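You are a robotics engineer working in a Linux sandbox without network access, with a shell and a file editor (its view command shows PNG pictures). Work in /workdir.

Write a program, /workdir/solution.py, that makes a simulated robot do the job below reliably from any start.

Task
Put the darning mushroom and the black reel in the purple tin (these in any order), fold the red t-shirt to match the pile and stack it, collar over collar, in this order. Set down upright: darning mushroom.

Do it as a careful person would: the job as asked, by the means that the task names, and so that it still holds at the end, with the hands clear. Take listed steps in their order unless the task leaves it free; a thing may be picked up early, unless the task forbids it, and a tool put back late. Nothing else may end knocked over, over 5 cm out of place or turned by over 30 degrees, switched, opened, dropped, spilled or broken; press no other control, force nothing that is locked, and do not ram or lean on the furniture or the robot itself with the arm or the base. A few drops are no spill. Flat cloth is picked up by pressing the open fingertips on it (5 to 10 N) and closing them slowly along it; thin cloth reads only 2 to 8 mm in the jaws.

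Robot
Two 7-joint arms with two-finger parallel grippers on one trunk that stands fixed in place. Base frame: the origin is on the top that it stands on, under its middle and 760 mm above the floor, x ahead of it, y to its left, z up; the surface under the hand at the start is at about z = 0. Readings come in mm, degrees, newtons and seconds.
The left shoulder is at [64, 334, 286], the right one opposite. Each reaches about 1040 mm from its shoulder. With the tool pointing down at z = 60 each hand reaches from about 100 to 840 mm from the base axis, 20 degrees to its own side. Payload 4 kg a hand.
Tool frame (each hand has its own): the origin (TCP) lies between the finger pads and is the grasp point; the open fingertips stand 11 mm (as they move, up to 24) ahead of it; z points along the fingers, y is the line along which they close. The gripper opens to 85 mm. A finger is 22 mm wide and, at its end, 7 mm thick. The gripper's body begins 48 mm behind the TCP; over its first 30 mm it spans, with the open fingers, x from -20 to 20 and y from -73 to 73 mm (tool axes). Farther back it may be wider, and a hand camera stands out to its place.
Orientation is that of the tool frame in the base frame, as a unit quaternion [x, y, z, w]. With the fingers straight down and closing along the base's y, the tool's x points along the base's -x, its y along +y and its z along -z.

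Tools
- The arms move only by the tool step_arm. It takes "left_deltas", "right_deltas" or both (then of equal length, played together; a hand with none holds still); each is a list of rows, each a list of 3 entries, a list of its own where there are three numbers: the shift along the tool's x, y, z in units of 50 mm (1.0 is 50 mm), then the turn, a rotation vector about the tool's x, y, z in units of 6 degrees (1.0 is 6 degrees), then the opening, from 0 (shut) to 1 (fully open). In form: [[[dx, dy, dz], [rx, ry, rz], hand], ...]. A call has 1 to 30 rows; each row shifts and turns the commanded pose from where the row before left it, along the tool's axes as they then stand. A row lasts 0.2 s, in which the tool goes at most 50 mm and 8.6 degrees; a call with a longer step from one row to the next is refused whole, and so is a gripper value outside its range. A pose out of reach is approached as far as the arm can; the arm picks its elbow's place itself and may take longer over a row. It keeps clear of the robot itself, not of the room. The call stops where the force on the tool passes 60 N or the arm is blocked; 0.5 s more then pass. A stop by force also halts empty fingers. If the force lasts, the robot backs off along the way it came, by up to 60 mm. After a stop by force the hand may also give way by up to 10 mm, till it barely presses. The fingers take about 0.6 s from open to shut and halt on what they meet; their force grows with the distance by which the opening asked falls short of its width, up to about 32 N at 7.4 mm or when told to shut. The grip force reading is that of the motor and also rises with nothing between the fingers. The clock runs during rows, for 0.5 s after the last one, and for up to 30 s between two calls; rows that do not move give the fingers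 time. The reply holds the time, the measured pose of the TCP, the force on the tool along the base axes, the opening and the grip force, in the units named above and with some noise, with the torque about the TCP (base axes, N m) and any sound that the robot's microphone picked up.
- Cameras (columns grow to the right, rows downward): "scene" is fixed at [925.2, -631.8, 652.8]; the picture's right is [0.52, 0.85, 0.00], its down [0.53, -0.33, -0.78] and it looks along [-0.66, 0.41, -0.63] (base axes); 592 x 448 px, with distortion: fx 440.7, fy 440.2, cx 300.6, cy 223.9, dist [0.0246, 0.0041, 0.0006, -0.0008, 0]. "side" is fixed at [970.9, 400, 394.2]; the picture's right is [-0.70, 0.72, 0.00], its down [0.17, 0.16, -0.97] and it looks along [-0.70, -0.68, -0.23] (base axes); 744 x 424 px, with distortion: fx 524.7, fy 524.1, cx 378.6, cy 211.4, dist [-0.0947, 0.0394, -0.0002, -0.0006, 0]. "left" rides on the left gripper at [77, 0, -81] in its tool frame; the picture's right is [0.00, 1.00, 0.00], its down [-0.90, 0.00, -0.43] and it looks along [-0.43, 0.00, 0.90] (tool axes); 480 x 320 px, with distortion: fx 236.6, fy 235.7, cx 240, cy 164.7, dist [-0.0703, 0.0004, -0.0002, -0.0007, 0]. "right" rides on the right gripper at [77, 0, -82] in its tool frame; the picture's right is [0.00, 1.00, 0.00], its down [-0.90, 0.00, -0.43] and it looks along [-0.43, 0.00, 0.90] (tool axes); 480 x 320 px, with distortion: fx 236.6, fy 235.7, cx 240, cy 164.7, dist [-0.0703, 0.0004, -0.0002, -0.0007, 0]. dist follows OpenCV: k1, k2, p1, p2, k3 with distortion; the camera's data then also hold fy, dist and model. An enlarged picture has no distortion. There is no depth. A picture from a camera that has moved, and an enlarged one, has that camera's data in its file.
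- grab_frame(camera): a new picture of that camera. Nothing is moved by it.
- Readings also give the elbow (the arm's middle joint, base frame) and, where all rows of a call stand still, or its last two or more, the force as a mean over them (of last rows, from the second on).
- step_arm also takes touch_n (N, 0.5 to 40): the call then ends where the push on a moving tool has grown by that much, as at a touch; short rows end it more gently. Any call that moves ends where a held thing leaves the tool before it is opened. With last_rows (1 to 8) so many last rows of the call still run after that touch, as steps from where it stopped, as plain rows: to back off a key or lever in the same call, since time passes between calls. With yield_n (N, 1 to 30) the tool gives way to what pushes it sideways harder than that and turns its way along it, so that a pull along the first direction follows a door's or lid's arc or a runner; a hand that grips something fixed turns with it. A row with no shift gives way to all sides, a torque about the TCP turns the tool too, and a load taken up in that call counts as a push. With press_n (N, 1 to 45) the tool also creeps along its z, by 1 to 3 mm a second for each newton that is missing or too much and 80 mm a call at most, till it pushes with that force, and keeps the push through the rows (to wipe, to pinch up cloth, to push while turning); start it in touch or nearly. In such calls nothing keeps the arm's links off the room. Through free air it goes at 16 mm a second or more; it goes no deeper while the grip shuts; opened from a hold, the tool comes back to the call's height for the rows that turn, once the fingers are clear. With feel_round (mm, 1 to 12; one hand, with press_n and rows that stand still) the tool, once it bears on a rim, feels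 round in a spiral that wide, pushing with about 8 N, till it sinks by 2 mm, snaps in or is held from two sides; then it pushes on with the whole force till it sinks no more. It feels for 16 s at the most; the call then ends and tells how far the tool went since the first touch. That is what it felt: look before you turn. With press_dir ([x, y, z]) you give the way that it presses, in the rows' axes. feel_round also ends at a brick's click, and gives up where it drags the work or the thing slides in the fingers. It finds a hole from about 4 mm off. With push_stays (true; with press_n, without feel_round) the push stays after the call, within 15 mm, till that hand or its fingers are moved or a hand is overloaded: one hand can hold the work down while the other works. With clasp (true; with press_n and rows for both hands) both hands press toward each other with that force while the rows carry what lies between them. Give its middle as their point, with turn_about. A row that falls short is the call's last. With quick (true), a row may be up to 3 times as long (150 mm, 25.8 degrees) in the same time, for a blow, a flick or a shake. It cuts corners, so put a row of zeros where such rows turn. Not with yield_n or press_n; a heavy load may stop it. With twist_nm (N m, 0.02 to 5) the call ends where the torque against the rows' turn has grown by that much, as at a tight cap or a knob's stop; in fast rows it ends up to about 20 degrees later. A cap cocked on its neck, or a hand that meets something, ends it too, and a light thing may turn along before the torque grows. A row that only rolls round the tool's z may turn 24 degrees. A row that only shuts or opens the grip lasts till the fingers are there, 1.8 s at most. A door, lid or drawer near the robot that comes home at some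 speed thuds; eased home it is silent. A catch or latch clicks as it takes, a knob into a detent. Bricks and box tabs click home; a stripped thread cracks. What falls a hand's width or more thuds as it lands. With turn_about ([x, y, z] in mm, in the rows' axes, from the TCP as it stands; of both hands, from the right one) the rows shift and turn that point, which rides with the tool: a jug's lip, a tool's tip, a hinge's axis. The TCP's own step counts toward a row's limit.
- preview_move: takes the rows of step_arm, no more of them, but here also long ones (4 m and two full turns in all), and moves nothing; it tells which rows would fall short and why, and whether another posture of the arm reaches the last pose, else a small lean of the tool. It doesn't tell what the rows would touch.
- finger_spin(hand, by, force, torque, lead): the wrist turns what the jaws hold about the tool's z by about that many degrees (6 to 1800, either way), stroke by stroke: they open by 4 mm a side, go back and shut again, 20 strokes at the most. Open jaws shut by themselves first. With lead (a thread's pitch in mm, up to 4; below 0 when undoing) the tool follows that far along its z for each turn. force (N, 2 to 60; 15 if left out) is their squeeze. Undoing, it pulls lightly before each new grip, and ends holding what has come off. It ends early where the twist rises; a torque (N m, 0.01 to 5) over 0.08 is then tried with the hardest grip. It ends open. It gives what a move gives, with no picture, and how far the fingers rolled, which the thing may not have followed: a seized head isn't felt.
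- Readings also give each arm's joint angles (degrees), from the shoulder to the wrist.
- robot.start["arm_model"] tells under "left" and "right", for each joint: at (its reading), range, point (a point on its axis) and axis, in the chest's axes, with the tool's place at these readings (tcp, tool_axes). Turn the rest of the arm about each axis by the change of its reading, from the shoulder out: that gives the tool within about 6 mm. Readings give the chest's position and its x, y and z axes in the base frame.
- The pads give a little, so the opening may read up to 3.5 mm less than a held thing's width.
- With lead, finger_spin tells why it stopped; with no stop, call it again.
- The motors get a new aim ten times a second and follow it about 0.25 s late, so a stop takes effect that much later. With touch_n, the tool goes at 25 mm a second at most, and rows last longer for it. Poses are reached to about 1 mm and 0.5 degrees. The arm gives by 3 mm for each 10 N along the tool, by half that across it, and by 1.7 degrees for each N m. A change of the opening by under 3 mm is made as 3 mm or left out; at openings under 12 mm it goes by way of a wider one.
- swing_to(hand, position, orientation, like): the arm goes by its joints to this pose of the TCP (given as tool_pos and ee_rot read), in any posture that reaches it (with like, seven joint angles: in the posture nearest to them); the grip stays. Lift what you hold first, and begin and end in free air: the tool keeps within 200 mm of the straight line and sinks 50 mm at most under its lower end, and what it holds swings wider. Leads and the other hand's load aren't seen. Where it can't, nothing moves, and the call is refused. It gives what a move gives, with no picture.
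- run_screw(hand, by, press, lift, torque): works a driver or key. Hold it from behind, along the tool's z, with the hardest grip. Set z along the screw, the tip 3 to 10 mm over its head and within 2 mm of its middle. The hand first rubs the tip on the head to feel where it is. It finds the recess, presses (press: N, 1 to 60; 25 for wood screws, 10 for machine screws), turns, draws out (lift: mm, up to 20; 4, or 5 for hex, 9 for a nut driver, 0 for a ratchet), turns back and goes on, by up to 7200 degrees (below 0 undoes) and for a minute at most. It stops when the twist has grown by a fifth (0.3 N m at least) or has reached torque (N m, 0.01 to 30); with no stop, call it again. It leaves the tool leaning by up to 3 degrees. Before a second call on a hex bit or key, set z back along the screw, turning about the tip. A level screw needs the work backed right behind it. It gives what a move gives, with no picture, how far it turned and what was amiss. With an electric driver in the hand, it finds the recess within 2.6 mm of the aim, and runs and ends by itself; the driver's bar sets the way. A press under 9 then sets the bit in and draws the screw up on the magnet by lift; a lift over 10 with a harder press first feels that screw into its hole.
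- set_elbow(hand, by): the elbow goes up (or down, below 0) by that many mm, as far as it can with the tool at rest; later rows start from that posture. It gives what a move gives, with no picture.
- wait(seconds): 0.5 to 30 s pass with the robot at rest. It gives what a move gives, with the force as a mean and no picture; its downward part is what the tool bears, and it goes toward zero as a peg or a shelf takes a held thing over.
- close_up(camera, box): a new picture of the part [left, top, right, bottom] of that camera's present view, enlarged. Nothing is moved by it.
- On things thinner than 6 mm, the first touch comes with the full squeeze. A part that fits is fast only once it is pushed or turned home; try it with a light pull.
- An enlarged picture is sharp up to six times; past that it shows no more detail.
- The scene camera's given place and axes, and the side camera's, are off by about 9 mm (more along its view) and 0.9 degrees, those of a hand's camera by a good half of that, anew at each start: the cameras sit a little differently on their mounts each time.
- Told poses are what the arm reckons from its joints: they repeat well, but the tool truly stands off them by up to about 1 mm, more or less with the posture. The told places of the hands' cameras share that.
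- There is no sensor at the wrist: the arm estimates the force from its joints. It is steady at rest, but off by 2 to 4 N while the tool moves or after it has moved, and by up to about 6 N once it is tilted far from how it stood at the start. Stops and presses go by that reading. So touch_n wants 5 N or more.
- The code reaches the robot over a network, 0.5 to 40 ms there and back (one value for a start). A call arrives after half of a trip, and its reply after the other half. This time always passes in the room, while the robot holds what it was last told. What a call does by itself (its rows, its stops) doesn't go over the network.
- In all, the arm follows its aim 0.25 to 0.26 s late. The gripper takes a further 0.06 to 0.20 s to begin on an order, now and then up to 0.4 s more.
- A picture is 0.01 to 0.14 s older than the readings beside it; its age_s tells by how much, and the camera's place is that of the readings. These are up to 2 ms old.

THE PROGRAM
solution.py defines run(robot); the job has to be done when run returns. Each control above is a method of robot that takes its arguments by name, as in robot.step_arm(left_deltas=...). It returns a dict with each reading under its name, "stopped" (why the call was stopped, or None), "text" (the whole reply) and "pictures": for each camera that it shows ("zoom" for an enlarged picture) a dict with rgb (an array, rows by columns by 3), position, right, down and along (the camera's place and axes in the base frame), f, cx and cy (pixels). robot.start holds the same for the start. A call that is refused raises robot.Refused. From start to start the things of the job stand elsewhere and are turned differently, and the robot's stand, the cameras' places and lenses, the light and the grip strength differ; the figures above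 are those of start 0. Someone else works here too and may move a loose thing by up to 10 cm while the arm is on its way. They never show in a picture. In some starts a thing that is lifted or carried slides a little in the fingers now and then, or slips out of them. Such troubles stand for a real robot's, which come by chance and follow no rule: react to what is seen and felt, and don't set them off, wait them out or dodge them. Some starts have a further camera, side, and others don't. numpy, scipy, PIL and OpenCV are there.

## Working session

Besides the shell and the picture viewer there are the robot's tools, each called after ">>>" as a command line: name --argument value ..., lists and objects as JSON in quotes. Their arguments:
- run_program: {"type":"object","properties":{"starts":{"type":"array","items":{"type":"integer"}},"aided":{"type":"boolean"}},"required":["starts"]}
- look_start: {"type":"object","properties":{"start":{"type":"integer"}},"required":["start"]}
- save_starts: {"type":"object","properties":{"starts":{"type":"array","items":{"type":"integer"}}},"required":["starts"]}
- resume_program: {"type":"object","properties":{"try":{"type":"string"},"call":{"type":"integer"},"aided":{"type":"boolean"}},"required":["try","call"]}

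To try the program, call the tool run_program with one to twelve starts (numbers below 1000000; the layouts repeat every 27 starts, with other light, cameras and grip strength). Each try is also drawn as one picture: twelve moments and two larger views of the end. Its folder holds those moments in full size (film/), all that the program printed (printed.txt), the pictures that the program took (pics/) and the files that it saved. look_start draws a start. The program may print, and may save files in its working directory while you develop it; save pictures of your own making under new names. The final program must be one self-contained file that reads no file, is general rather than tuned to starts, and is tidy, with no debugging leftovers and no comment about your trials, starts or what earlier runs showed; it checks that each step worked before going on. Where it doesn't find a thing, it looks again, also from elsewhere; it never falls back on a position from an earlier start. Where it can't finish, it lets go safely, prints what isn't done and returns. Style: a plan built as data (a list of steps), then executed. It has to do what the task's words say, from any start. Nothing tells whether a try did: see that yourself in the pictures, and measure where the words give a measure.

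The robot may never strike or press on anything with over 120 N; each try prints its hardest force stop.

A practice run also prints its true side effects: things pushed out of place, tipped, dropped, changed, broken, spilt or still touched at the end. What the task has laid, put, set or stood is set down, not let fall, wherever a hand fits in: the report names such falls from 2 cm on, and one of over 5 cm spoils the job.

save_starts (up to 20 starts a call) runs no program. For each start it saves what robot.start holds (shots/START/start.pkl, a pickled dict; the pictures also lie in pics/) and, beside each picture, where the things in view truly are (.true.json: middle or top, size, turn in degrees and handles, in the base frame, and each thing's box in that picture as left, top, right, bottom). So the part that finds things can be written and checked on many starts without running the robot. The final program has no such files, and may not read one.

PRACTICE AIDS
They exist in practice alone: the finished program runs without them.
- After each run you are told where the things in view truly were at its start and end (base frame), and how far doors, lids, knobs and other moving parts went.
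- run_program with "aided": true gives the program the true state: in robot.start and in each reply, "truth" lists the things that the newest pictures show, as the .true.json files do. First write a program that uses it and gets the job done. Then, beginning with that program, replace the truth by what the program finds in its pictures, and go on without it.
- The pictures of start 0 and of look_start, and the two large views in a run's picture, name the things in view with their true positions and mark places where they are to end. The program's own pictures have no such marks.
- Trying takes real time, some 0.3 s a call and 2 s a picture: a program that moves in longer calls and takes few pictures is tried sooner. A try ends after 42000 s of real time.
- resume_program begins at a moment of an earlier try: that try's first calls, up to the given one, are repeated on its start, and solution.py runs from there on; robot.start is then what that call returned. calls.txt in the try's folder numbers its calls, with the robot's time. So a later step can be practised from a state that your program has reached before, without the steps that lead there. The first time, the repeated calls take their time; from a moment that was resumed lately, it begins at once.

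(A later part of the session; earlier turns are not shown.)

```bash
cd /workdir; cat src/a_base.py src/b_arms.py
```

```text
"""Put the darning mushroom and the black reel in the purple tin, then fold the red t-shirt onto the pile.

Lengths are in mm and angles in degrees, in the robot's base frame. A hand's pose is the vector
(x, y, z, yaw, tilt_x, tilt_y, opening): the place of its shut fingertips, the heading of its camera
side, and the lean of its fingers from straight down.
"""
import itertools
import re
from contextlib import suppress
from dataclasses import dataclass, replace

import cv2
import numpy as np
from scipy import ndimage, optimize
from scipy.spatial.transform import Rotation

HANDS = ("left", "right")
YAW, TILT, GAP = 3, slice(4, 6), 6
OPEN = 85.0


class Trouble(Exception):
    """A step did not go as planned."""


class Shortfall(Trouble):
    """An arm did not get to where it was sent."""


class Untidy(Trouble):
    """The shirt does not lie as a step needs it or should have left it."""


# ---------------------------------------------------------------- geometry

def wrap(angle, period=360):
    return (angle + period / 2) % period - period / 2


def norm(v):
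    return np.linalg.norm(v, axis=-1)


def unit(v):
    v = np.asarray(v, float)
    return v / np.maximum(norm(v), 1e-9)[..., None]


def dot(a, b):
    return np.sum(a * b, axis=-1)


def heading(v):
    return np.degrees(np.arctan2(v[..., 1], v[..., 0]))


def toward(angle):
    return np.stack([np.cos(np.radians(angle)), np.sin(np.radians(angle))], -1)


def left_of(v):
    return np.stack([-v[..., 1], v[..., 0]], -1)


def over(value, scale):
    """A penalty that is zero up to 0 and reaches one at the scale."""
    return (np.maximum(value, 0) / scale) ** 2


@dataclass
class Frame:
    """A place and a direction on the table; origin and axis may also be arrays of many."""
    origin: np.ndarray
    axis: np.ndarray

    def at(self, along, across=0.0):
        return self.origin + along * self.axis + across * left_of(self.axis)

    def turned(self, vector):
        return vector[0] * self.axis + vector[1] * left_of(self.axis)

    def local(self, points):
        offset = points - self.origin
        return np.stack([dot(offset, self.axis), dot(offset, left_of(self.axis))], -1)


class Sheet:
    """A square raster on a level plane, with rows along x and columns along y."""

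    def __init__(self, centre, half, step):
        self.corner, self.step = np.asarray(centre[:2], float) - half, step
        ticks = np.arange(0, 2 * half + step, step)
        self.points = self.corner + np.stack(np.meshgrid(ticks, ticks, indexing="ij"), -1)

    def read(self, image, points):
        index = np.rint((points - self.corner) / self.step).astype(int).clip(0, len(image) - 1)
        return image[index[..., 0], index[..., 1]]

    def fill(self, polygon):
        image = np.zeros(self.points.shape[:2], np.uint8)
        corners = (np.asarray(polygon) - self.corner)[:, ::-1] / self.step
        return cv2.fillPoly(image, [np.rint(corners * 16).astype(np.int32)], 1, shift=4) > 0

    def distance(self, mask):
        """Distance from the mask, negative inside it."""
        def depth(m):
            return cv2.distanceTransform(m.astype(np.uint8), cv2.DIST_L2, 5).clip(0, 1e4)
        return (depth(~mask) - depth(mask) + np.where(mask, 0.5, -0.5)) * self.step

    def outline(self, mask):
        contours = cv2.findContours(mask.astype(np.uint8), cv2.RETR_EXTERNAL, cv2.CHAIN_APPROX_NONE)[0]
        return self.corner + self.step * max(contours, key=len)[:, 0, ::-1]

    def area(self, mask):
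        return mask.sum() * self.step ** 2


# ---------------------------------------------------------------- the arms

UPPER_ARM, FOREARM, WRIST_TO_TCP, FINGERTIP = 421.0, 314.0, 310.0, 24.0
HAND_BALLS = np.array([
    (0, 0, 5, 16), (0, 0, -28, 26), (0, 42, -60, 28), (0, -42, -60, 28), (0, 0, -100, 42), (80, 0, -92, 25),
    (-50, 0, -112, 20), (56, 26, -152, 26), (56, -26, -152, 26), (0, 0, -155, 46), (0, 0, -210, 46),
    (0, 0, -260, 50), (0, 0, -310, 58)], float)
FOREARM_BALLS = np.array([(0.22, 52), (0.48, 58), (0.74, 68), (1.0, 80)])
UPPER_BALLS = np.array([(0.0, 60), (0.27, 60), (0.52, 66), (0.76, 72)])
RADII = np.r_[HAND_BALLS[:, 3], FOREARM_BALLS[:, 1], UPPER_BALLS[:, 1]]
TILT_CHANGES = np.array([t for t in itertools.product(np.arange(-77.0, 78, 7), repeat=2) if np.hypot(*t) < 80])
FEASIBLE, TRANSIT_HEIGHT, CLUTTER_HEIGHT, GIVE = 6.0, 180.0, 70.0, 0.3


def other_hand(hand):
    return HANDS[hand == "left"]


def tool_axes(yaw, tilts):
    tilts = np.atleast_2d(tilts)
    lean = Rotation.from_rotvec(np.c_[tilts[:, 1], -tilts[:, 0], np.zeros(len(tilts))], degrees=True)
    c, s = toward(yaw)
    return lean.as_matrix() @ np.array([[c, s, 0], [s, -c, 0], [0, 0, -1]])


def axes_of(pose):
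    return tool_axes(pose[YAW], pose[TILT])[0]


def tcp_of(pose):
    return pose[:3] - FINGERTIP * axes_of(pose)[:, 2]


def finger_length(gap):
    """How far the fingertips stand ahead of the TCP at this opening."""
    return FINGERTIP - 57 * (1 - np.sqrt(1 - ((gap / 2 - 5) / 57) ** 2))


def moved(pose, by=(0.0, 0.0), up=0.0, gap=None):
    return np.r_[pose[:2] + by, pose[2] + up, pose[3:6], pose[GAP] if gap is None else gap]


@dataclass
class Aim:
    """Where a hand has to be; the planner picks a tilt near the liked one, out of `tilts` if these are given."""
    point: np.ndarray
    yaw: float
    gap: float = 0.0
    liked: tuple = (0.0, 0.0)
    tilts: np.ndarray = None
    extra: np.ndarray = 0.0

    def pose(self, tilts, index):
        return np.r_[self.point if self.point.ndim == 1 else self.point[index], self.yaw, tilts[index], self.gap]


class Planner:
    """Rates and chooses hand poses by the reach of the arms and by the room around them."""

    def __init__(self, start):
        self.shoulder = {}
        for hand in HANDS:
            joints = np.array(start["arm_model"][hand]["point"]) + start["chest position"]
            self.shoulder[hand] = np.r_[joints[0, :2], joints[1, 2]]
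        self.columns = [(s[:2], 50.0, s[2] + 50) for s in self.shoulder.values()]
        self.columns += [(np.zeros(2), 60.0, 135.0), (np.zeros(2), 25.0, 1500.0)]
        self.heights = lambda points: CLUTTER_HEIGHT
        self.radii, self.levels = np.arange(10.0, 1300, 10), np.arange(0.0, 601, 50)
        radial = np.c_[np.arange(-45.0, 71, 5), np.zeros(24)]
        spots = np.stack(np.meshgrid(self.radii, [0.0], self.levels, indexing="ij"), -1)[:, 0, :, None]
        strain = self.posture(np.r_[0, 0, self.shoulder["left"][2]], spots, tool_axes(0, radial), 0)[0]
        self.reach_table = (strain + (radial[:, 0] / 50) ** 2).min(-1)

    @staticmethod
    def posture(shoulder, point, axes, yaw):
        """Strain, elbow and wrist of an arm that holds its elbow up."""
        fingers = axes[..., 2]
        wrist = point - (FINGERTIP + WRIST_TO_TCP) * fingers
        span = wrist - shoulder
        length, radius = norm(span), norm(span[..., :2])
        out = unit(span * [1, 1, 0])
        reach = length.clip(120, UPPER_ARM + FOREARM - 1)
        rise = np.arctan2(span[..., 2], radius) + np.arccos(
            (UPPER_ARM ** 2 + reach ** 2 - FOREARM ** 2) / (2 * UPPER_ARM * reach))
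        elbow = shoulder + UPPER_ARM * (np.cos(rise)[..., None] * out + np.sin(rise)[..., None] * [0, 0, 1])
        forearm = unit(wrist - elbow)
        hinge = unit(np.cross(forearm, fingers))
        bend = np.degrees(np.arccos(dot(forearm, fingers).clip(-1, 1)))
        swing = np.degrees(np.arccos(dot(hinge, np.cross([0, 0, 1], out)).clip(-1, 1)))
        roll = np.degrees(np.arctan2(dot(axes[..., 0], hinge), dot(axes[..., 0], np.cross(fingers, hinge))))
        turn = yaw - heading(span)
        roll = np.abs(turn + wrap(roll - turn))
        strain = (over(length - 680, 22) + over(length - 716, 4) + over(305 - length, 25) + over(200 - radius, 80)
                  + over(bend - 100, 8) + over(30 - bend, 12) + over(swing - 50, 25) + over(roll - 140, 13))
        return strain, elbow, wrist

    def joints(self, hand, pose):
        """Rough joint angles of the posture in which the planner expects an arm to hold this pose."""
        shoulder, axes, sign = self.shoulder[hand], axes_of(pose), -1 if hand == "left" else 1
        _, elbow, wrist = self.posture(shoulder, pose[:3], axes, pose[YAW])
        links = unit([(0, 0, 1), elbow - shoulder, wrist - elbow, axes[:, 2]])
        lift, elbow_bend, wrist_bend = np.degrees(np.arccos(dot(links[1:], links[:-1])))
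        plane, lift = heading(wrist - shoulder), lift * np.sign((elbow - shoulder)[:2] @ (wrist - shoulder)[:2])
        return [sign * plane, lift, 0, elbow_bend, 0, wrist_bend, sign * np.clip(pose[YAW] - plane, -170, 170)]

    def reach(self, hand, points, z):
        """A quick rating of many places for one hand, whose arm has to pass the pole and the other arm's foot."""
        shoulder, column = self.shoulder[hand][:2], self.reach_table[:, np.abs(self.levels - z).argmin()]
        span = points - shoulder
        nearest = shoulder + span * (dot(-shoulder, span) / dot(span, span)).clip(0, 1)[..., None]
        return (np.interp(norm(span), self.radii, column) + over(125 - norm(nearest), 25)
                + over(260 - norm(points - self.shoulder[other_hand(hand)][:2]), 50))

    def reach_of_either(self, points):
        return np.minimum(*(self.reach(hand, points, 0) for hand in HANDS))

    def reach_of_both(self, left, right, z=0):
        """A quick rating of many pairs of places, which also keeps the arms from crossing."""
        from_left, from_right = (unit((left + right) / 2 - self.shoulder[hand][:2]) for hand in HANDS)
        crossing = np.abs(wrap(heading(left - right) - heading(from_right - from_left)))
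        return self.reach("left", left, z) + self.reach("right", right, z) + over(crossing - 35, 28)

    def bearing(self, hand, point):
        return heading(np.asarray(point)[:2] - self.shoulder[hand][:2])

    def options(self, hand, aim):
        """Tilts for an aim, with the balls that make up the arm and the cost of each."""
        tilts = aim.liked + TILT_CHANGES if aim.tilts is None else np.atleast_2d(aim.tilts)
        axes, shoulder = tool_axes(aim.yaw, tilts), self.shoulder[hand]
        cost, elbow, wrist = self.posture(shoulder, aim.point, axes, aim.yaw)
        balls = np.concatenate([
            aim.point[..., None, :] + (HAND_BALLS[:, :3] - [0, 0, FINGERTIP]) @ axes.transpose(0, 2, 1),
            wrist[:, None] + FOREARM_BALLS[:, :1] * (elbow - wrist)[:, None],
            shoulder + UPPER_BALLS[:, :1] * (elbow - shoulder)[:, None]], 1)
        for centre, radius, top in self.columns:
            part = slice(-len(UPPER_BALLS) if np.allclose(centre, shoulder[:2]) else None)
            room = np.hypot((norm(balls[:, part, :2] - centre) - radius).clip(0), (balls[:, part, 2] - top).clip(0))
            cost = cost + over(30 - (room - RADII[part]).min(1), 10)
        part = slice(2, len(HAND_BALLS) + 2)
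        cost = cost + over(10 - (balls[:, part, 2] - RADII[part] - self.heights(balls[:, part, :2])).min(1), 6)
        return tilts, balls, cost + aim.extra + (norm(tilts - aim.liked) / 50) ** 2 + over(norm(tilts) - 78, 3)

    @staticmethod
    def clash(balls, others, margin=42):
        squares = dot(balls, balls)[..., None] + dot(others, others) - 2 * balls @ others.T
        room = np.sqrt(squares.clip(0)) - RADII[:, None] - RADII
        return over(margin - room.min((1, 2)), margin / 3.2)

    def balls(self, hand, pose):
        return self.options(hand, Aim(pose[:3], pose[YAW], tilts=pose[TILT]))[1][0]

    def fit(self, aims, standing=None):
        """Poses for the aimed hands and their cost, with any other hand standing where it is."""
        options = {hand: self.options(hand, aim) for hand, aim in aims.items()}
        pick = {hand: option[2].argmin() for hand, option in options.items()}
        balls = {hand: self.balls(hand, pose) for hand, pose in (standing or {}).items() if hand not in aims}
        balls.update({hand: options[hand][1][pick[hand]] for hand in aims})
        clash = self.clash(balls["left"][None], balls["right"])[0] if len(balls) == 2 else 0.0
        for weight in (0.03, 0.2, 1.0) if clash > 0.05 else ():
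            for hand, (_, shapes, cost) in options.items():
                clashes = self.clash(shapes, balls[other_hand(hand)])
                pick[hand] = (cost + weight * clashes).argmin()
                balls[hand], clash = shapes[pick[hand]], clashes[pick[hand]]
        poses = {hand: aim.pose(options[hand][0], pick[hand]) for hand, aim in aims.items()}
        return poses, clash + sum(options[hand][2][pick[hand]] for hand in aims)

    def raised(self, hand, pose):
        """The pose lifted into free air."""
        if pose[2] >= TRANSIT_HEIGHT:
            return pose
        return self.fit({hand: Aim(np.r_[pose[:2], TRANSIT_HEIGHT], pose[YAW], pose[GAP], pose[TILT])})[0][hand]

    def ease(self, start, waypoints):
        """The way with poses put in whose tilts keep the arms in reach and apart."""
        way = []
        for end in waypoints:
            change = {hand: pose - start[hand] for hand, pose in end.items()}
            count = 2 + int(max(max(norm(d[:3]) / 110, abs(d[YAW]) / 45) for d in change.values()))
            for share in np.arange(1, count) / count:
                midway = {hand: start[hand] + share * d for hand, d in change.items()}
                way.append(self.fit({h: Aim(p[:3], p[YAW], p[GAP], p[TILT]) for h, p in midway.items()}, start)[0])
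            way.append(end)
            start = {**start, **end}
        return way

    def rests(self, hand, gap):
        """Raised poses ahead of a hand's own shoulder."""
        return [self.fit({hand: Aim(np.r_[self.shoulder[hand][:2] + radius * toward(angle), 420], angle, gap)})[0][hand]
                for angle in np.arange(-45.0, 46, 15) for radius in (380, 500)]

    def aside(self, hand, pose, others, sight=None):
        """The nearest pose that keeps a hand from the other arm's poses and from a camera's lines of sight."""
        poses = [self.raised(hand, pose)] + self.rests(hand, pose[GAP])
        balls = np.array([self.balls(hand, rest) for rest in poses])
        cost = norm(np.array(poses)[:, :3] - pose[:3]) / 500
        cost += 4 * np.max([self.clash(balls, self.balls(other_hand(hand), other), 80) for other in others], 0)
        if sight is not None:
            room = norm(balls[:, :, None] - sight) - RADII[:, None]
            cost += over(35 - room.min((1, 2)), 20)
        return poses[cost.argmin()]

    def routes(self, start, goal):
        """Lists of (hand, pose) that take the hands to the goal one at a time, those with most room first."""
        def crowding(legs):
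            poses, worst = dict(start), 0.0
            for hand, pose in legs:
                other = self.balls(other_hand(hand), poses[other_hand(hand)])
                sweep = np.array([self.balls(hand, midway) for midway in np.linspace(poses[hand], pose, 6)[1:]])
                worst, poses[hand] = max(worst, self.clash(sweep, other).max()), pose
            return worst + 2 * len(legs)

        routes = [[(hand, goal[hand]) for hand in order] for order in itertools.permutations(goal)]
        for hand in goal:
            other = other_hand(hand)
            rests = self.rests(other, start[other][GAP])
            rest = self.aside(other, rests[len(rests) // 2], [start[hand], goal[hand]])
            routes.append([(other, rest), (hand, goal[hand]), (other, goal.get(other, start[other]))])
        return sorted(routes, key=crowding)


class Arms:
    """Moves the hands through poses and tells when they do not get there."""

    def __init__(self, robot, planner):
        self.robot, self.planner, self.reply = robot, planner, robot.start
        self.pose = {}
        self.accept_measured()

    def measured(self, hand, near_yaw=None):
        axes = Rotation.from_quat(self.reply[hand + "_ee_rot"]).as_matrix()
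        point = self.reply[hand + "_tool_pos"] + FINGERTIP * axes[:, 2]
        tilt = unit(axes[:2, 2]) * np.degrees(np.arccos(np.clip(-axes[2, 2], -1, 1)))
        yaw = -heading(axes[:, 0] @ tool_axes(0, tilt)[0])
        near_yaw = self.planner.bearing(hand, point) if near_yaw is None else near_yaw
        return np.r_[point, near_yaw + wrap(yaw - near_yaw), tilt, self.gap(hand)]

    def accept_measured(self):
        for hand in HANDS:
            old = self.pose.get(hand)
            pose = self.measured(hand, None if old is None else old[YAW])
            self.pose[hand] = pose if old is None else moved(pose, gap=old[GAP])

    def gap(self, hand):
        return float(self.reply[hand + "_finger_gap"])

    def force(self, hand):
        return np.array(self.reply[hand + "_ft_force"], float)

    def now(self, hand):
        return moved(self.measured(hand, self.pose[hand][YAW]), gap=self.pose[hand][GAP])

    def commanded(self, hand):
        """The pose last sent, or the measured one if the hand is farther off than its load explains."""
        shift, turn = self.row(self.pose[hand], self.now(hand))
        astray = max(norm(shift), 1.5 * norm(turn)) > 2.5 + 0.4 * norm(self.force(hand))
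        return self.now(hand) if astray else self.pose[hand]

    @staticmethod
    def row(before, after):
        axes = axes_of(before)
        return ((tcp_of(after) - tcp_of(before)) @ axes,
                Rotation.from_matrix(axes.T @ axes_of(after)).as_rotvec(degrees=True))

    def travel(self, goal, later=(), sight=None):
        """Goes through free air; a hand with no goal makes room for this and the later poses of the other."""
        if len(goal) == 1:
            (hand, pose), = goal.items()
            idle = other_hand(hand)
            rest = self.planner.aside(idle, self.pose[idle], [pose] + [poses[hand] for poses in later], sight)
            goal = goal if np.allclose(rest, self.pose[idle]) else {**goal, idle: rest}
        low = {hand: self.planner.raised(hand, self.pose[hand]) for hand in HANDS if self.pose[hand][2] < 140}
        if low:
            with suppress(Shortfall):
                self.move(low)
        for legs in self.planner.routes(self.pose, {hand: self.planner.raised(hand, goal[hand]) for hand in goal}):
            if all(self.swing(hand, pose) or self.slide(hand, pose) for hand, pose in legs):
                break
        else:
            raise Shortfall("there is no free way for the arms")
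        if not all(np.allclose(pose, self.pose[hand]) for hand, pose in goal.items()):
            self.move(goal)

    def swing(self, hand, pose):
        """Takes a hand to a pose by its joints; tells whether the arm found a way."""
        try:
            self.reply = self.robot.swing_to(
                hand=hand, position=tcp_of(pose).tolist(), like=list(map(float, self.planner.joints(hand, pose))),
                orientation=Rotation.from_matrix(axes_of(pose)).as_quat().tolist())
        except self.robot.Refused:
            return False
        self.pose[hand] = moved(pose, gap=self.pose[hand][GAP])
        if self.reply["stopped"]:
            self.accept_measured()
            raise Trouble(self.reply["stopped"])
        return True

    def slide(self, hand, pose):
        """Takes a hand to a pose in a straight line, if nothing of the robot is in the way; tells whether it did."""
        way = self.planner.ease(self.pose, [{hand: pose}])
        return self.can_follow(way) and self.move(*way)

    def can_follow(self, waypoints):
        """Whether the arms, as they now stand, would get through these waypoints with a slight shortfall at most."""
        track = [waypoints[k] for k in np.unique(np.linspace(0, len(waypoints) - 1, 30).round().astype(int))]
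        try:
            text = self.robot.preview_move(**self.deltas(track, limited=False))["text"]
        except self.robot.Refused:
            return True
        shortfalls = re.findall(r"row ([\d, ]+)\(.*?short by ([\d.]+) mm and ([\d.]+) degrees", text)
        return all(rows.count(",") < 3 and float(mm) < 12 and float(degrees) < 10 for rows, mm, degrees in shortfalls)

    def carry(self, waypoints, step=40.0):
        self.move(*self.planner.ease(self.pose, waypoints), step=step)

    def come_down(self, poses):
        """Lowers the hands slowly to these poses, or till they bear on something."""
        if not self.move(poses, step=5, touch_n=10) and len(poses) > 1:
            for hand in [hand for hand in poses if self.force(hand)[2] < 6]:
                self.move({hand: poses[hand]}, step=5, touch_n=10)

    def shift(self, hands, by=(0.0, 0.0), up=0.0, gap=None, **options):
        return self.move({hand: moved(self.pose[hand], by, up, gap) for hand in hands}, **options)

    def rows(self, start, end, step, least):
        """Poses from start to end, so close together that each is one row."""
        count = least
        while True:
            leg = [{h: start[h] + (end[h] - start[h]) * k / count for h in start} for k in range(count + 1)]
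            steps = [self.row(a[h], b[h]) for a, b in zip(leg, leg[1:]) for h in start]
            excess = max(max(norm(shift) / step, norm(turn) / 8.2) for shift, turn in steps)
            if excess <= 1:
                return leg[1:]
            count = max(count + 1, int(count * excess))

    def move(self, *waypoints, step=46.0, rows=1, **options):
        """Runs through waypoints ({hand: pose}); returns False if a touch that was asked for ended it."""
        hands = [hand for hand in HANDS if any(hand in waypoint for waypoint in waypoints)]
        track = [{hand: self.pose[hand] for hand in hands}]
        for waypoint in waypoints:
            track += self.rows(track[-1], {**track[-1], **waypoint}, step, rows)
        for part in np.array_split(np.array(track[1:]), -(-(len(track) - 1) // 30)):
            self.reply = self.robot.step_arm(**self.deltas(part), **options)
            self.pose.update(part[-1])
            if self.reply["stopped"]:
                self.accept_measured()
                if "touch_n" in options:
                    return False
                raise Trouble(self.reply["stopped"])
            if max(norm(self.now(hand)[:3] - self.pose[hand][:3]) for hand in hands) > 25:
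                self.accept_measured()
                raise Shortfall("a hand did not reach its pose")
        return True

    def deltas(self, track, limited=True):
        """The rows of a call that leads through these poses."""
        deltas = {}
        for hand in track[0]:
            poses = [self.commanded(hand)] + [poses[hand] for poses in track]
            deltas[hand + "_deltas"] = [
                [list(shift / max(50.0, limited * norm(shift) * 1.004)),
                 list(turn / max(6.0, limited * norm(turn) / 1.425)), float(np.clip(after[GAP] / OPEN, 0, 1))]
                for (shift, turn), after in zip(map(self.row, poses, poses[1:]), poses[1:])]
        return deltas
```

```bash
cd /workdir; cat src/c_sight.py src/d_shirt.py
```

```text
# ---------------------------------------------------------------- sight

class View:
    """A picture with its camera; `hidden` marks the pixels that the robot itself covers."""

    def __init__(self, picture, gains=1.0):
        self.rgb = (picture["rgb"] * gains).astype(np.float32)
        self.position = np.array(picture["position"], float)
        self.axes = np.array([picture[name] for name in ("right", "down", "along")], float)
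        self.focal = np.array([picture["f"], picture.get("fy", picture["f"])], float)
        self.centre = np.array([picture["cx"], picture["cy"]], float)
        self.lens = np.array(picture.get("dist") if picture.get("dist") is not None else np.zeros(5), float)
        self.hidden = np.zeros(self.rgb.shape[:2], np.uint8)

    def project(self, points):
        """Pixels of points, far outside the picture for those that the lens does not see."""
        local = (points - self.position) @ self.axes.T
        depth = np.maximum(local[..., 2], 1.0)
        x, y = local[..., 0] / depth, local[..., 1] / depth
        square = np.minimum(x * x + y * y, 2.5)
        k1, k2, p1, p2, k3 = self.lens
        scale = 1 + square * (k1 + square * (k2 + square * k3))
        bent = np.stack([x * scale + 2 * p1 * x * y + p2 * (square + 2 * x * x),
                         y * scale + p1 * (square + 2 * y * y) + 2 * p2 * x * y], -1)
        return (bent * self.focal + self.centre).clip(-4000, 4000)

    def hide_balls(self, balls, radii):
        height, width = self.hidden.shape
        pixels = np.stack(np.meshgrid(np.arange(1.5, width, 4), np.arange(1.5, height, 4)), -1)
        matrix = np.array([[self.focal[0], 0, self.centre[0]], [0, self.focal[1], self.centre[1]], [0, 0, 1]])
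        flat = cv2.undistortPoints(pixels.reshape(-1, 1, 2), matrix, self.lens)[:, 0]
        offsets = balls - self.position
        along = (unit(np.c_[flat, np.ones(len(flat))] @ self.axes) @ offsets.T).clip(0)
        covered = (dot(offsets, offsets) - along ** 2 < radii ** 2).any(1).reshape(pixels.shape[:2])
        self.hidden |= cv2.resize(covered.astype(np.uint8), (width, height), interpolation=cv2.INTER_NEAREST)

    def hide_fingers(self, pose):
        half, tip = pose[GAP] / 2, finger_length(pose[GAP])
        for side in (1, -1):
            corners = np.array([(x * width, side * y, z) for x in (1, -1) for width, y, z in (
                (14, half - 3, tip + 4), (14, half + 12, tip + 4), (15, half - 3, tip - 42),
                (17, half + 24, tip - 36), (22, 0, -52), (22, 76, -45), (22, 76, -75), (22, 0, -75))])
            pixels = self.project(tcp_of(pose) + corners @ axes_of(pose).T)
            cv2.fillConvexPoly(self.hidden, cv2.convexHull(pixels.astype(np.int32)), 1)

    def from_above(self, sheet, z):
        """The picture laid on the level z, and where that level is in sight."""
        pixels = self.project(np.dstack([sheet.points, np.full(sheet.points.shape[:2], z)])).astype(np.float32)
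        seen = cv2.remap(1 - self.hidden, pixels, None, cv2.INTER_NEAREST, borderValue=0) > 0
        return cv2.remap(self.rgb, pixels, None, cv2.INTER_LINEAR, borderMode=cv2.BORDER_REPLICATE), seen


def tints(rgb):
    """Log ratios red to green and green to blue, and the brightness."""
    smooth = cv2.GaussianBlur(rgb.astype(np.float32), (0, 0), 0.8) + 3
    log = np.log(smooth)
    return log[..., 0] - log[..., 1], log[..., 1] - log[..., 2], smooth.max(-1)


def between(value, low, high):
    return (value > low) & (value < high)


def white_gains(rgb):
    """Gains for red, green and blue that make the greyish parts of a picture grey."""
    warm, yellow, bright = tints(rgb)
    greyish = between(warm, -0.16, 0.2) & between(yellow, -0.16, 0.24) & (bright > 45)
    return np.exp([-np.median(warm[greyish]), 0, np.median(yellow[greyish])]) if greyish.any() else 1.0


def is_red(rgb):
    warm, yellow, bright = tints(rgb)
    return (warm > 0.48) & between(yellow, -0.2, 0.46) & (bright > 24)


def is_purple(rgb):
    warm, yellow, _ = tints(rgb)
    return (warm > 0.15) & (yellow < -0.45)


def is_yellow(rgb):
    warm, yellow, bright = tints(rgb)
    return between(warm, -0.02, 0.25) & between(yellow, 0.5, 1.15) & (bright > 0.55 * np.median(bright))


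def is_pale_wood(rgb):
    warm, yellow, bright = tints(rgb)
    return between(warm, 0.12, 0.42) & between(yellow, 0.1, 0.46) & (bright > 25)


def table_tops(rgb):
    """Masks of the two kinds of table top: brown wood and plain grey."""
    warm, yellow, bright = tints(rgb)
    wood = between(warm, 0.26, 0.8) & (yellow > 0.62)
    return wood, between(warm, -0.1, 0.22) & between(yellow, -0.12, 0.36) & (bright > 0.45 * np.median(bright))


def largest(mask):
    labels, count = ndimage.label(mask)
    return labels == 1 + np.bincount(labels.ravel())[1:].argmax() if count else mask


def disc(radius):
    return cv2.getStructuringElement(cv2.MORPH_ELLIPSE, (2 * int(radius) + 1,) * 2)


def opened(mask, radius):
    return cv2.morphologyEx(mask.astype(np.uint8), cv2.MORPH_OPEN, disc(radius)) > 0


def closed(mask, radius):
    return cv2.morphologyEx(mask.astype(np.uint8), cv2.MORPH_CLOSE, disc(radius)) > 0


def silhouette(views, sheet, z, colour):
    """The largest shape of that colour on the level z; each view fills in what those before it do not see."""
    mask = np.zeros(sheet.points.shape[:2], bool)
    known = mask.copy()
    for view in views:
        rgb, seen = view.from_above(sheet, z)
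        mask |= colour(rgb) & seen & ~known
        known |= seen
    return ndimage.binary_fill_holes(largest(opened(mask, 1))), known


def rectangle(sheet, mask):
    """The frame of the smallest rectangle round a mask, with its axis along the longer side, and its size."""
    centre, size, angle = cv2.minAreaRect(sheet.points[mask].astype(np.float32))
    return Frame(np.array(centre), toward(angle + 90 * (size[1] > size[0]))), np.array([max(size), min(size)])


def convex_hull(points):
    return cv2.convexHull(points.astype(np.float32))[:, 0]


def corners_of(frame, length, width):
    return np.array([frame.at(u * length / 2, v * width / 2) for u, v in ((1, 1), (-1, 1), (-1, -1), (1, -1))])


def camera_offset(views, gaps, pose):
    """How far a hand's camera sits from its told place, in tool axes, by two views of the fingers at these gaps."""
    probes = np.array([
        (11, side * (gap / 2 + across), finger_length(gap) - back, inside)
        for gap in gaps for side in (1, -1) for inside in (1, -1) for place in (1, 2.5, 4, 5.5)
        for depth in (0.6, 1.7, 3.2) for across, back in ((place, inside * depth), (7 - inside * depth, place))])
    change = np.log(views[0].rgb + 12) - np.log(views[1].rgb + 12)
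    change = cv2.GaussianBlur(change - np.median(change[:150], (0, 1)), (0, 0), 0.6)
    fingers, axes = cv2.GaussianBlur((norm(change) / 0.42).clip(0, 1), (0, 0), 0.7), axes_of(pose)

    def misfit(offset):
        pixels = views[0].project(tcp_of(pose) + (probes[:, :3] - offset[..., None, :]) @ axes.T)
        return -ndimage.map_coordinates(fingers, np.moveaxis(pixels[..., ::-1], -1, 0), order=1) @ probes[:, 3]

    offsets = np.array(list(itertools.product(np.arange(-22.5, 23, 1.5), repeat=3)))
    guess = offsets[np.concatenate([misfit(part) for part in np.array_split(offsets, 31)]).argmin()]
    fit = optimize.minimize(misfit, guess, method="Nelder-Mead",
                            options={"initial_simplex": guess + np.r_[np.zeros((1, 3)), np.eye(3)], "xatol": 0.05})
    return fit.x if -fit.fun > 0.1 * len(probes) else np.zeros(3)


class Eyes:
    """Takes pictures, and brings a hand's camera to where it sees well."""

    def __init__(self, robot, arms):
        self.robot, self.arms, self.planner = robot, arms, arms.planner
        self.fixed = [camera for camera in robot.start["pictures"] if camera not in HANDS]
        self.gains = {camera: white_gains(picture["rgb"]) for camera, picture in robot.start["pictures"].items()}
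        self.offsets, self.mounts = {hand: np.zeros(3) for hand in HANDS}, {}

    def calibrate(self):
        """Finds where each hand's camera sits by watching its own fingers close."""
        views, gaps = [], []
        for gap in (OPEN, 40):
            self.arms.shift(HANDS, gap=gap, rows=2)
            self.arms.shift(HANDS, gap=gap)
            views.append({hand: self.view(hand) for hand in HANDS})
            gaps.append({hand: self.arms.gap(hand) for hand in HANDS})
        for hand in HANDS:
            view, pose = views[1][hand], self.arms.now(hand)
            offset = camera_offset([both[hand] for both in views], [both[hand] for both in gaps], pose)
            self.offsets[hand] += offset
            self.mounts[hand] = (view.position - pose[:3]) @ axes_of(pose) + offset, view.axes @ axes_of(pose)

    def view(self, camera):
        return self.prepared(camera, self.robot.grab_frame(camera=camera)["pictures"][camera])

    def close_up(self, camera, view, points):
        """An enlarged picture of the part of a view that holds these points."""
        pixels, size = view.project(points), np.array(view.rgb.shape[1::-1])
        half = np.clip((np.ptp(pixels, axis=0) / size).max(), 1 / 6, 0.98) * size / 2
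        middle = np.clip((pixels.min(0) + pixels.max(0)) / 2, half, size - half)
        box = [int(value) for value in np.r_[middle - half, middle + half]]
        return self.prepared(camera, self.robot.close_up(camera=camera, box=box)["pictures"]["zoom"])

    def prepared(self, camera, picture):
        view = View(picture, self.gains[camera])
        if camera in HANDS:
            view.position += axes_of(self.arms.now(camera)) @ self.offsets[camera]
        for hand in HANDS:
            pose, first = self.arms.now(hand), len(HAND_BALLS) * (hand == camera)
            view.hide_balls(self.planner.balls(hand, pose)[first:], RADII[first:])
            if hand == camera:
                view.hide_fingers(moved(pose, gap=self.arms.gap(hand)))
        return view

    def vantages(self, hand, points, heights):
        """For each yaw, the cost and the pose that sees these points best."""
        (mount, lens), centre, now = self.mounts[hand], points.mean(0), self.arms.pose[hand]
        rays = np.array([np.r_[radius * toward(angle), -height] for height in heights
                         for radius in (0, 60, 130, 210, 300) for angle in np.arange(0, 360, 30 if radius else 360)])
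        leans = unit(rays[:, :2]) * np.degrees(np.arctan2(norm(rays[:, :2]), -rays[:, 2]))[:, None]
        for yaw in self.planner.bearing(hand, centre) + np.arange(-105, 106, 15):
            tilts = leans + 13 * toward(yaw)
            axes = tool_axes(yaw, tilts)
            aim = Aim(centre - rays - axes @ mount, yaw, max(now[GAP], 40), tilts, tilts)
            local = (points - centre + rays[:, None]) @ axes @ lens.T
            column, row = local[..., 0] / local[..., 2], local[..., 1] / local[..., 2]
            unseen = (np.abs(column) - 0.9).clip(0) + (-row - 0.62).clip(0) + (row - 0.14).clip(0)
            _, balls, cost = self.planner.options(hand, aim)
            cost += over(200 - norm(balls[..., :2] - self.planner.shoulder[other_hand(hand)][:2]).min(1), 50)
            cost = (cost + 80 * unseen.mean(1) + (norm(leans) / 22) ** 2
                    - rays[:, 2] / 150 + norm(aim.point - now[:3]) / 900 + abs(yaw - now[YAW]) / 200)
            yield cost.min(), hand, aim.pose(tilts, cost.argmin())

    def overlook(self, points, heights):
        """Moves the better hand over these points; gives the hand and its view."""
        _, hand, pose = min((option for hand in HANDS for option in self.vantages(hand, points, heights)),
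                            key=lambda option: option[0])
        camera = pose[:3] + axes_of(pose) @ self.mounts[hand][0]
        sight = np.concatenate([points + share * (camera - points) for share in np.arange(0.2, 1, 0.1)])
        with suppress(Shortfall):
            self.arms.travel({hand: pose}, sight=sight)
        return hand, self.view(hand)

    def search(self, colour, z, area):
        """The rough place of a coloured thing of about that area, from where the cameras are or from elsewhere."""
        sheet = Sheet((400, 0), 700, 5.0)
        places = itertools.product((350, 620), (0, -330, 330))
        for view in itertools.chain(map(self.view, self.fixed[:1] + list(HANDS)), (
                self.overlook(at_level(ring(np.array(place), 200), 0), (560,))[1] for place in places)):
            mask = silhouette([view], sheet, z, colour)[0]
            if sheet.area(mask) > 0.35 * area:
                return sheet.points[mask].mean(0)
        raise Trouble("a thing of the job is nowhere to be seen")

    def inspect(self, colour, z, area, expected, heights=(360, 440, 520, 600)):
        """The whole shape of a coloured thing from above: the hand that saw it, its view, the raster and the mask."""
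        for attempt in range(4):
            centre = (expected.min(0) + expected.max(0)) / 2
            hand, view = self.overlook(at_level(expected + (30 + 15 * attempt) * unit(expected - centre), z), heights)
            sheet = Sheet(centre, 440, 2.0)
            mask, known = silhouette([view], sheet, z, colour)
            if sheet.area(mask) < 0.3 * area:
                expected = ring(self.search(colour, z, area), 150)
            elif attempt == 3 or known[ndimage.binary_dilation(mask, iterations=4)].all():
                return hand, view, sheet, mask
            else:
                outline = sheet.outline(mask)
                expected = outline[::len(outline) // 14]
        raise Trouble("a thing of the job is nowhere to be seen")


def at_level(points, z):
    return np.c_[points, np.full(len(points), z)]


def ring(centre, radius, count=10):
    return centre + radius * toward(np.arange(count) * 360 / count)


# ---------------------------------------------------------------- the shirt

def mirrored(half):
    half = np.array(half, float)
    return np.r_[half, half[::-1] * [1, -1]]


# Landmarks of one half of the flat shirt: along it from the hem, and across from its middle.
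HEM, ARMPIT, CUFF_FOOT, CUFF_TOP = (0, 158), (266, 160), (256, 200), (335, 248)
SHOULDER, NECK, NAPE = (392, 165), (440, 54), (423, 0)
PATTERN = mirrored([HEM, ARMPIT, CUFF_FOOT, CUFF_TOP, SHOULDER, NECK, (426, 28), NAPE])
TUCKED_PATTERN = mirrored([(22, 150), (266, 154), (266, 182), (355, 186), (384, 160), (434, 54), (420, 28)])
PATTERN_SHEET = Sheet((200, 0), 520, 2.0)
SHIRT_AREA = PATTERN_SHEET.area(PATTERN_SHEET.fill(PATTERN))
SHIRT_MIDDLE = np.array([230.0, 0.0])
CORNERS = {(name, side): np.array(place, float) * [1, side]
           for name, place in (("hem", HEM), ("cuff", CUFF_TOP)) for side in (1, -1)}
CORNER_INWARD = {(name, side): unit(way) * [1, side]
                 for name, way in (("hem", (1, -1)), ("cuff", (-0.1, -1))) for side in (1, -1)}


class Lie:
    """A way for the shirt to lie: flat, or with all that is beyond a fold turned in, and its sleeves out or tucked."""

    def __init__(self, fold=None, side=1):
        sheet, self.folded = PATTERN_SHEET, fold is not None
        beyond = np.full(sheet.points.shape[:2], -np.inf)
        if self.folded:
            start, end = np.array(fold, float)
            beyond = Frame(start, unit(end - start)).local(sheet.points * [1, side])[..., 1]
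        most, least = sheet.fill(PATTERN) & (beyond < 10), sheet.fill(TUCKED_PATTERN) & (beyond < -10)
        self.errors = np.maximum(sheet.distance(most), -sheet.distance(least)).clip(0, 30)
        self.middle = sheet.points[most].mean(0)
        self.corners = [corner for corner, place in CORNERS.items() if sheet.read(beyond, place) < 45]

    def misfit(self, frame, points):
        return PATTERN_SHEET.read(self.errors, frame.local(points)).mean(-1) + 0.5 * self.folded


SHOULDER_FOLDS = [((along, 200), (along, -200)) for along in (320, 350, 385)]
SLANTING_FOLDS = [((0, -150), (325, 225)), ((0, -150), (190, 160)), ((0, 165), (430, 95))]
LIES = [Lie()] + [Lie(fold) for fold in SHOULDER_FOLDS] + [Lie(fold, side) for fold in SLANTING_FOLDS for side in (1, -1)]


@dataclass
class Tip:
    """A place on the cloth's outline; `share` is how much of the ground around it is cloth."""
    point: np.ndarray
    inward: np.ndarray
    share: float


class Cloth:
    """The shirt as seen from above."""

    def __init__(self, sheet, mask, rgb):
        self.sheet, self.mask, self.rgb = sheet, mask, rgb
        self.points = sheet.points[mask]
        self.centre = self.points.mean(0)
        self.outline = sheet.outline(mask)
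        self.spread = sheet.area(mask) / SHIRT_AREA
        self.distances = sheet.distance(mask)

    def distance(self, points):
        return self.sheet.read(self.distances, points)

    def tip_at(self, point, radius=35.0):
        around = self.points[norm(self.points - point) < radius]
        return Tip(point, unit(around.mean(0) - point), len(around) * self.sheet.step ** 2 / (np.pi * radius ** 2))

    def tips(self):
        """The corners of the outline, the sharpest first."""
        around = disc(35 / self.sheet.step).astype(np.float32)
        share = self.sheet.read(cv2.filter2D(self.mask.astype(np.float32), -1, around / around.sum()), self.outline)
        tips = []
        for index in np.argsort(share):
            if (share[index] < 0.45 or not tips) and all(norm(self.outline[index] - tip.point) > 45 for tip in tips):
                tips.append(self.tip_at(self.outline[index]))
        return tips

    def fit(self, lie):
        """The misfit and the frame with which that lie explains the outline best."""
        points = self.outline[::max(1, len(self.outline) // 140)]

        def misfit(middle, angle):
            return lie.misfit(Frame(Frame(middle[..., None, :], toward(angle)).at(*-lie.middle), toward(angle)), points)

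        middles = self.centre + list(itertools.product(np.arange(-24.0, 25, 8), repeat=2))
        angles = np.arange(0.0, 360, 5)
        costs = np.array([misfit(middles, angle) for angle in angles])
        guesses = [np.r_[middles[costs[k].argmin()], angles[k]] for k in np.argsort(costs.min(1))[:2]]
        best = min((optimize.minimize(lambda p: misfit(p[:2], p[2]), guess, method="Nelder-Mead", options={
            "initial_simplex": guess + np.r_[np.zeros((1, 3)), np.diag([6.0, 6.0, 2.0])], "xatol": 0.3, "fatol": 1e-2})
            for guess in guesses), key=lambda fit: fit.fun)
        return best.fun, Frame(Frame(best.x[:2], toward(best.x[2])).at(*-lie.middle), toward(best.x[2]))

    def recognise(self):
        """The lie that explains the outline best and its frame, or None for both."""
        fits = [(*self.fit(lie), lie) for lie in LIES] if self.spread > 0.5 else []
        misfit, frame, lie = min(fits, key=lambda fit: fit[0], default=(np.inf, None, None))
        return (lie, frame) if misfit < 9.5 else (None, None)

    def corners(self, lie, frame):
        """The tips that lie where the shirt has its corners."""
        found, tips = {}, self.tips()
        for corner in lie.corners:
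            place, inward = frame.at(*CORNERS[corner]), frame.turned(CORNER_INWARD[corner])
            near = [tip for tip in tips if norm(tip.point - place) < 62 and tip.inward @ inward > 0.5]
            if near:
                found[corner] = min(near, key=lambda tip: norm(tip.point - place) + 200 * tip.share)
        return found

    def ridges(self):
        """The share of the cloth that is lighter or darker than its surroundings."""
        light, inside = np.log(self.rgb.sum(-1) + 9), (self.distances < -4).astype(np.float32)
        fine, coarse = (cv2.GaussianBlur(light * inside, (0, 0), blur)
                        / cv2.GaussianBlur(inside, (0, 0), blur).clip(1e-3) for blur in (2, 15))
        return (np.abs(fine - coarse)[self.distances < -12] > 0.08).mean()

    def roughness(self, frame):
        """Under 1 for a shirt that lies flat and smooth in this frame."""
        errors = PATTERN_SHEET.read(LIES[0].errors, frame.local(self.outline))
        return max(errors.mean() / 2, np.percentile(errors, 96) / 13, self.ridges() / 0.24)

    def extent(self, frame):
        """The least and the greatest place that the cloth covers along and across a frame."""
        return np.percentile(frame.local(self.outline), [1, 99], axis=0)


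def neckline(view, nape, z, colour):
    """How clearly a close view shows the seam of a front neckline behind this frame, which points out of the neck."""
    sheet = Sheet(nape.at(-35), 130, 1.0)
    rgb, seen = view.from_above(sheet, z)
    light = cv2.GaussianBlur(np.log(rgb.sum(-1) + 9), (0, 0), 1.1)
    inside = sheet.distance(ndimage.binary_fill_holes(closed(colour(rgb), 3)) & seen) < -22

    def shifted(image, by):
        return cv2.warpAffine(image, np.c_[np.eye(2), -by[::-1]], image.shape, borderMode=cv2.BORDER_REPLICATE)

    normals, seams = toward(heading(-nape.axis) + np.arange(-50, 51, 25)), []
    for normal in normals:
        smooth = np.mean([shifted(light, along * left_of(normal)) for along in np.arange(-9, 10, 1.5)], 0)
        seam = np.minimum(shifted(smooth, 5 * normal), shifted(smooth, -5 * normal)) - smooth
        seams.append(ndimage.maximum_filter(seam * inside, 7))
    near = norm(sheet.points - nape.at(-50)) < 42
    arcs = ([shifted(seam, radius * (normal + nape.axis)) for seam, normal in zip(seams, normals)]
            for radius in (38, 46, 55, 66))
    return max(np.sort(arc, 0)[1][near].max() for arc in arcs)
```

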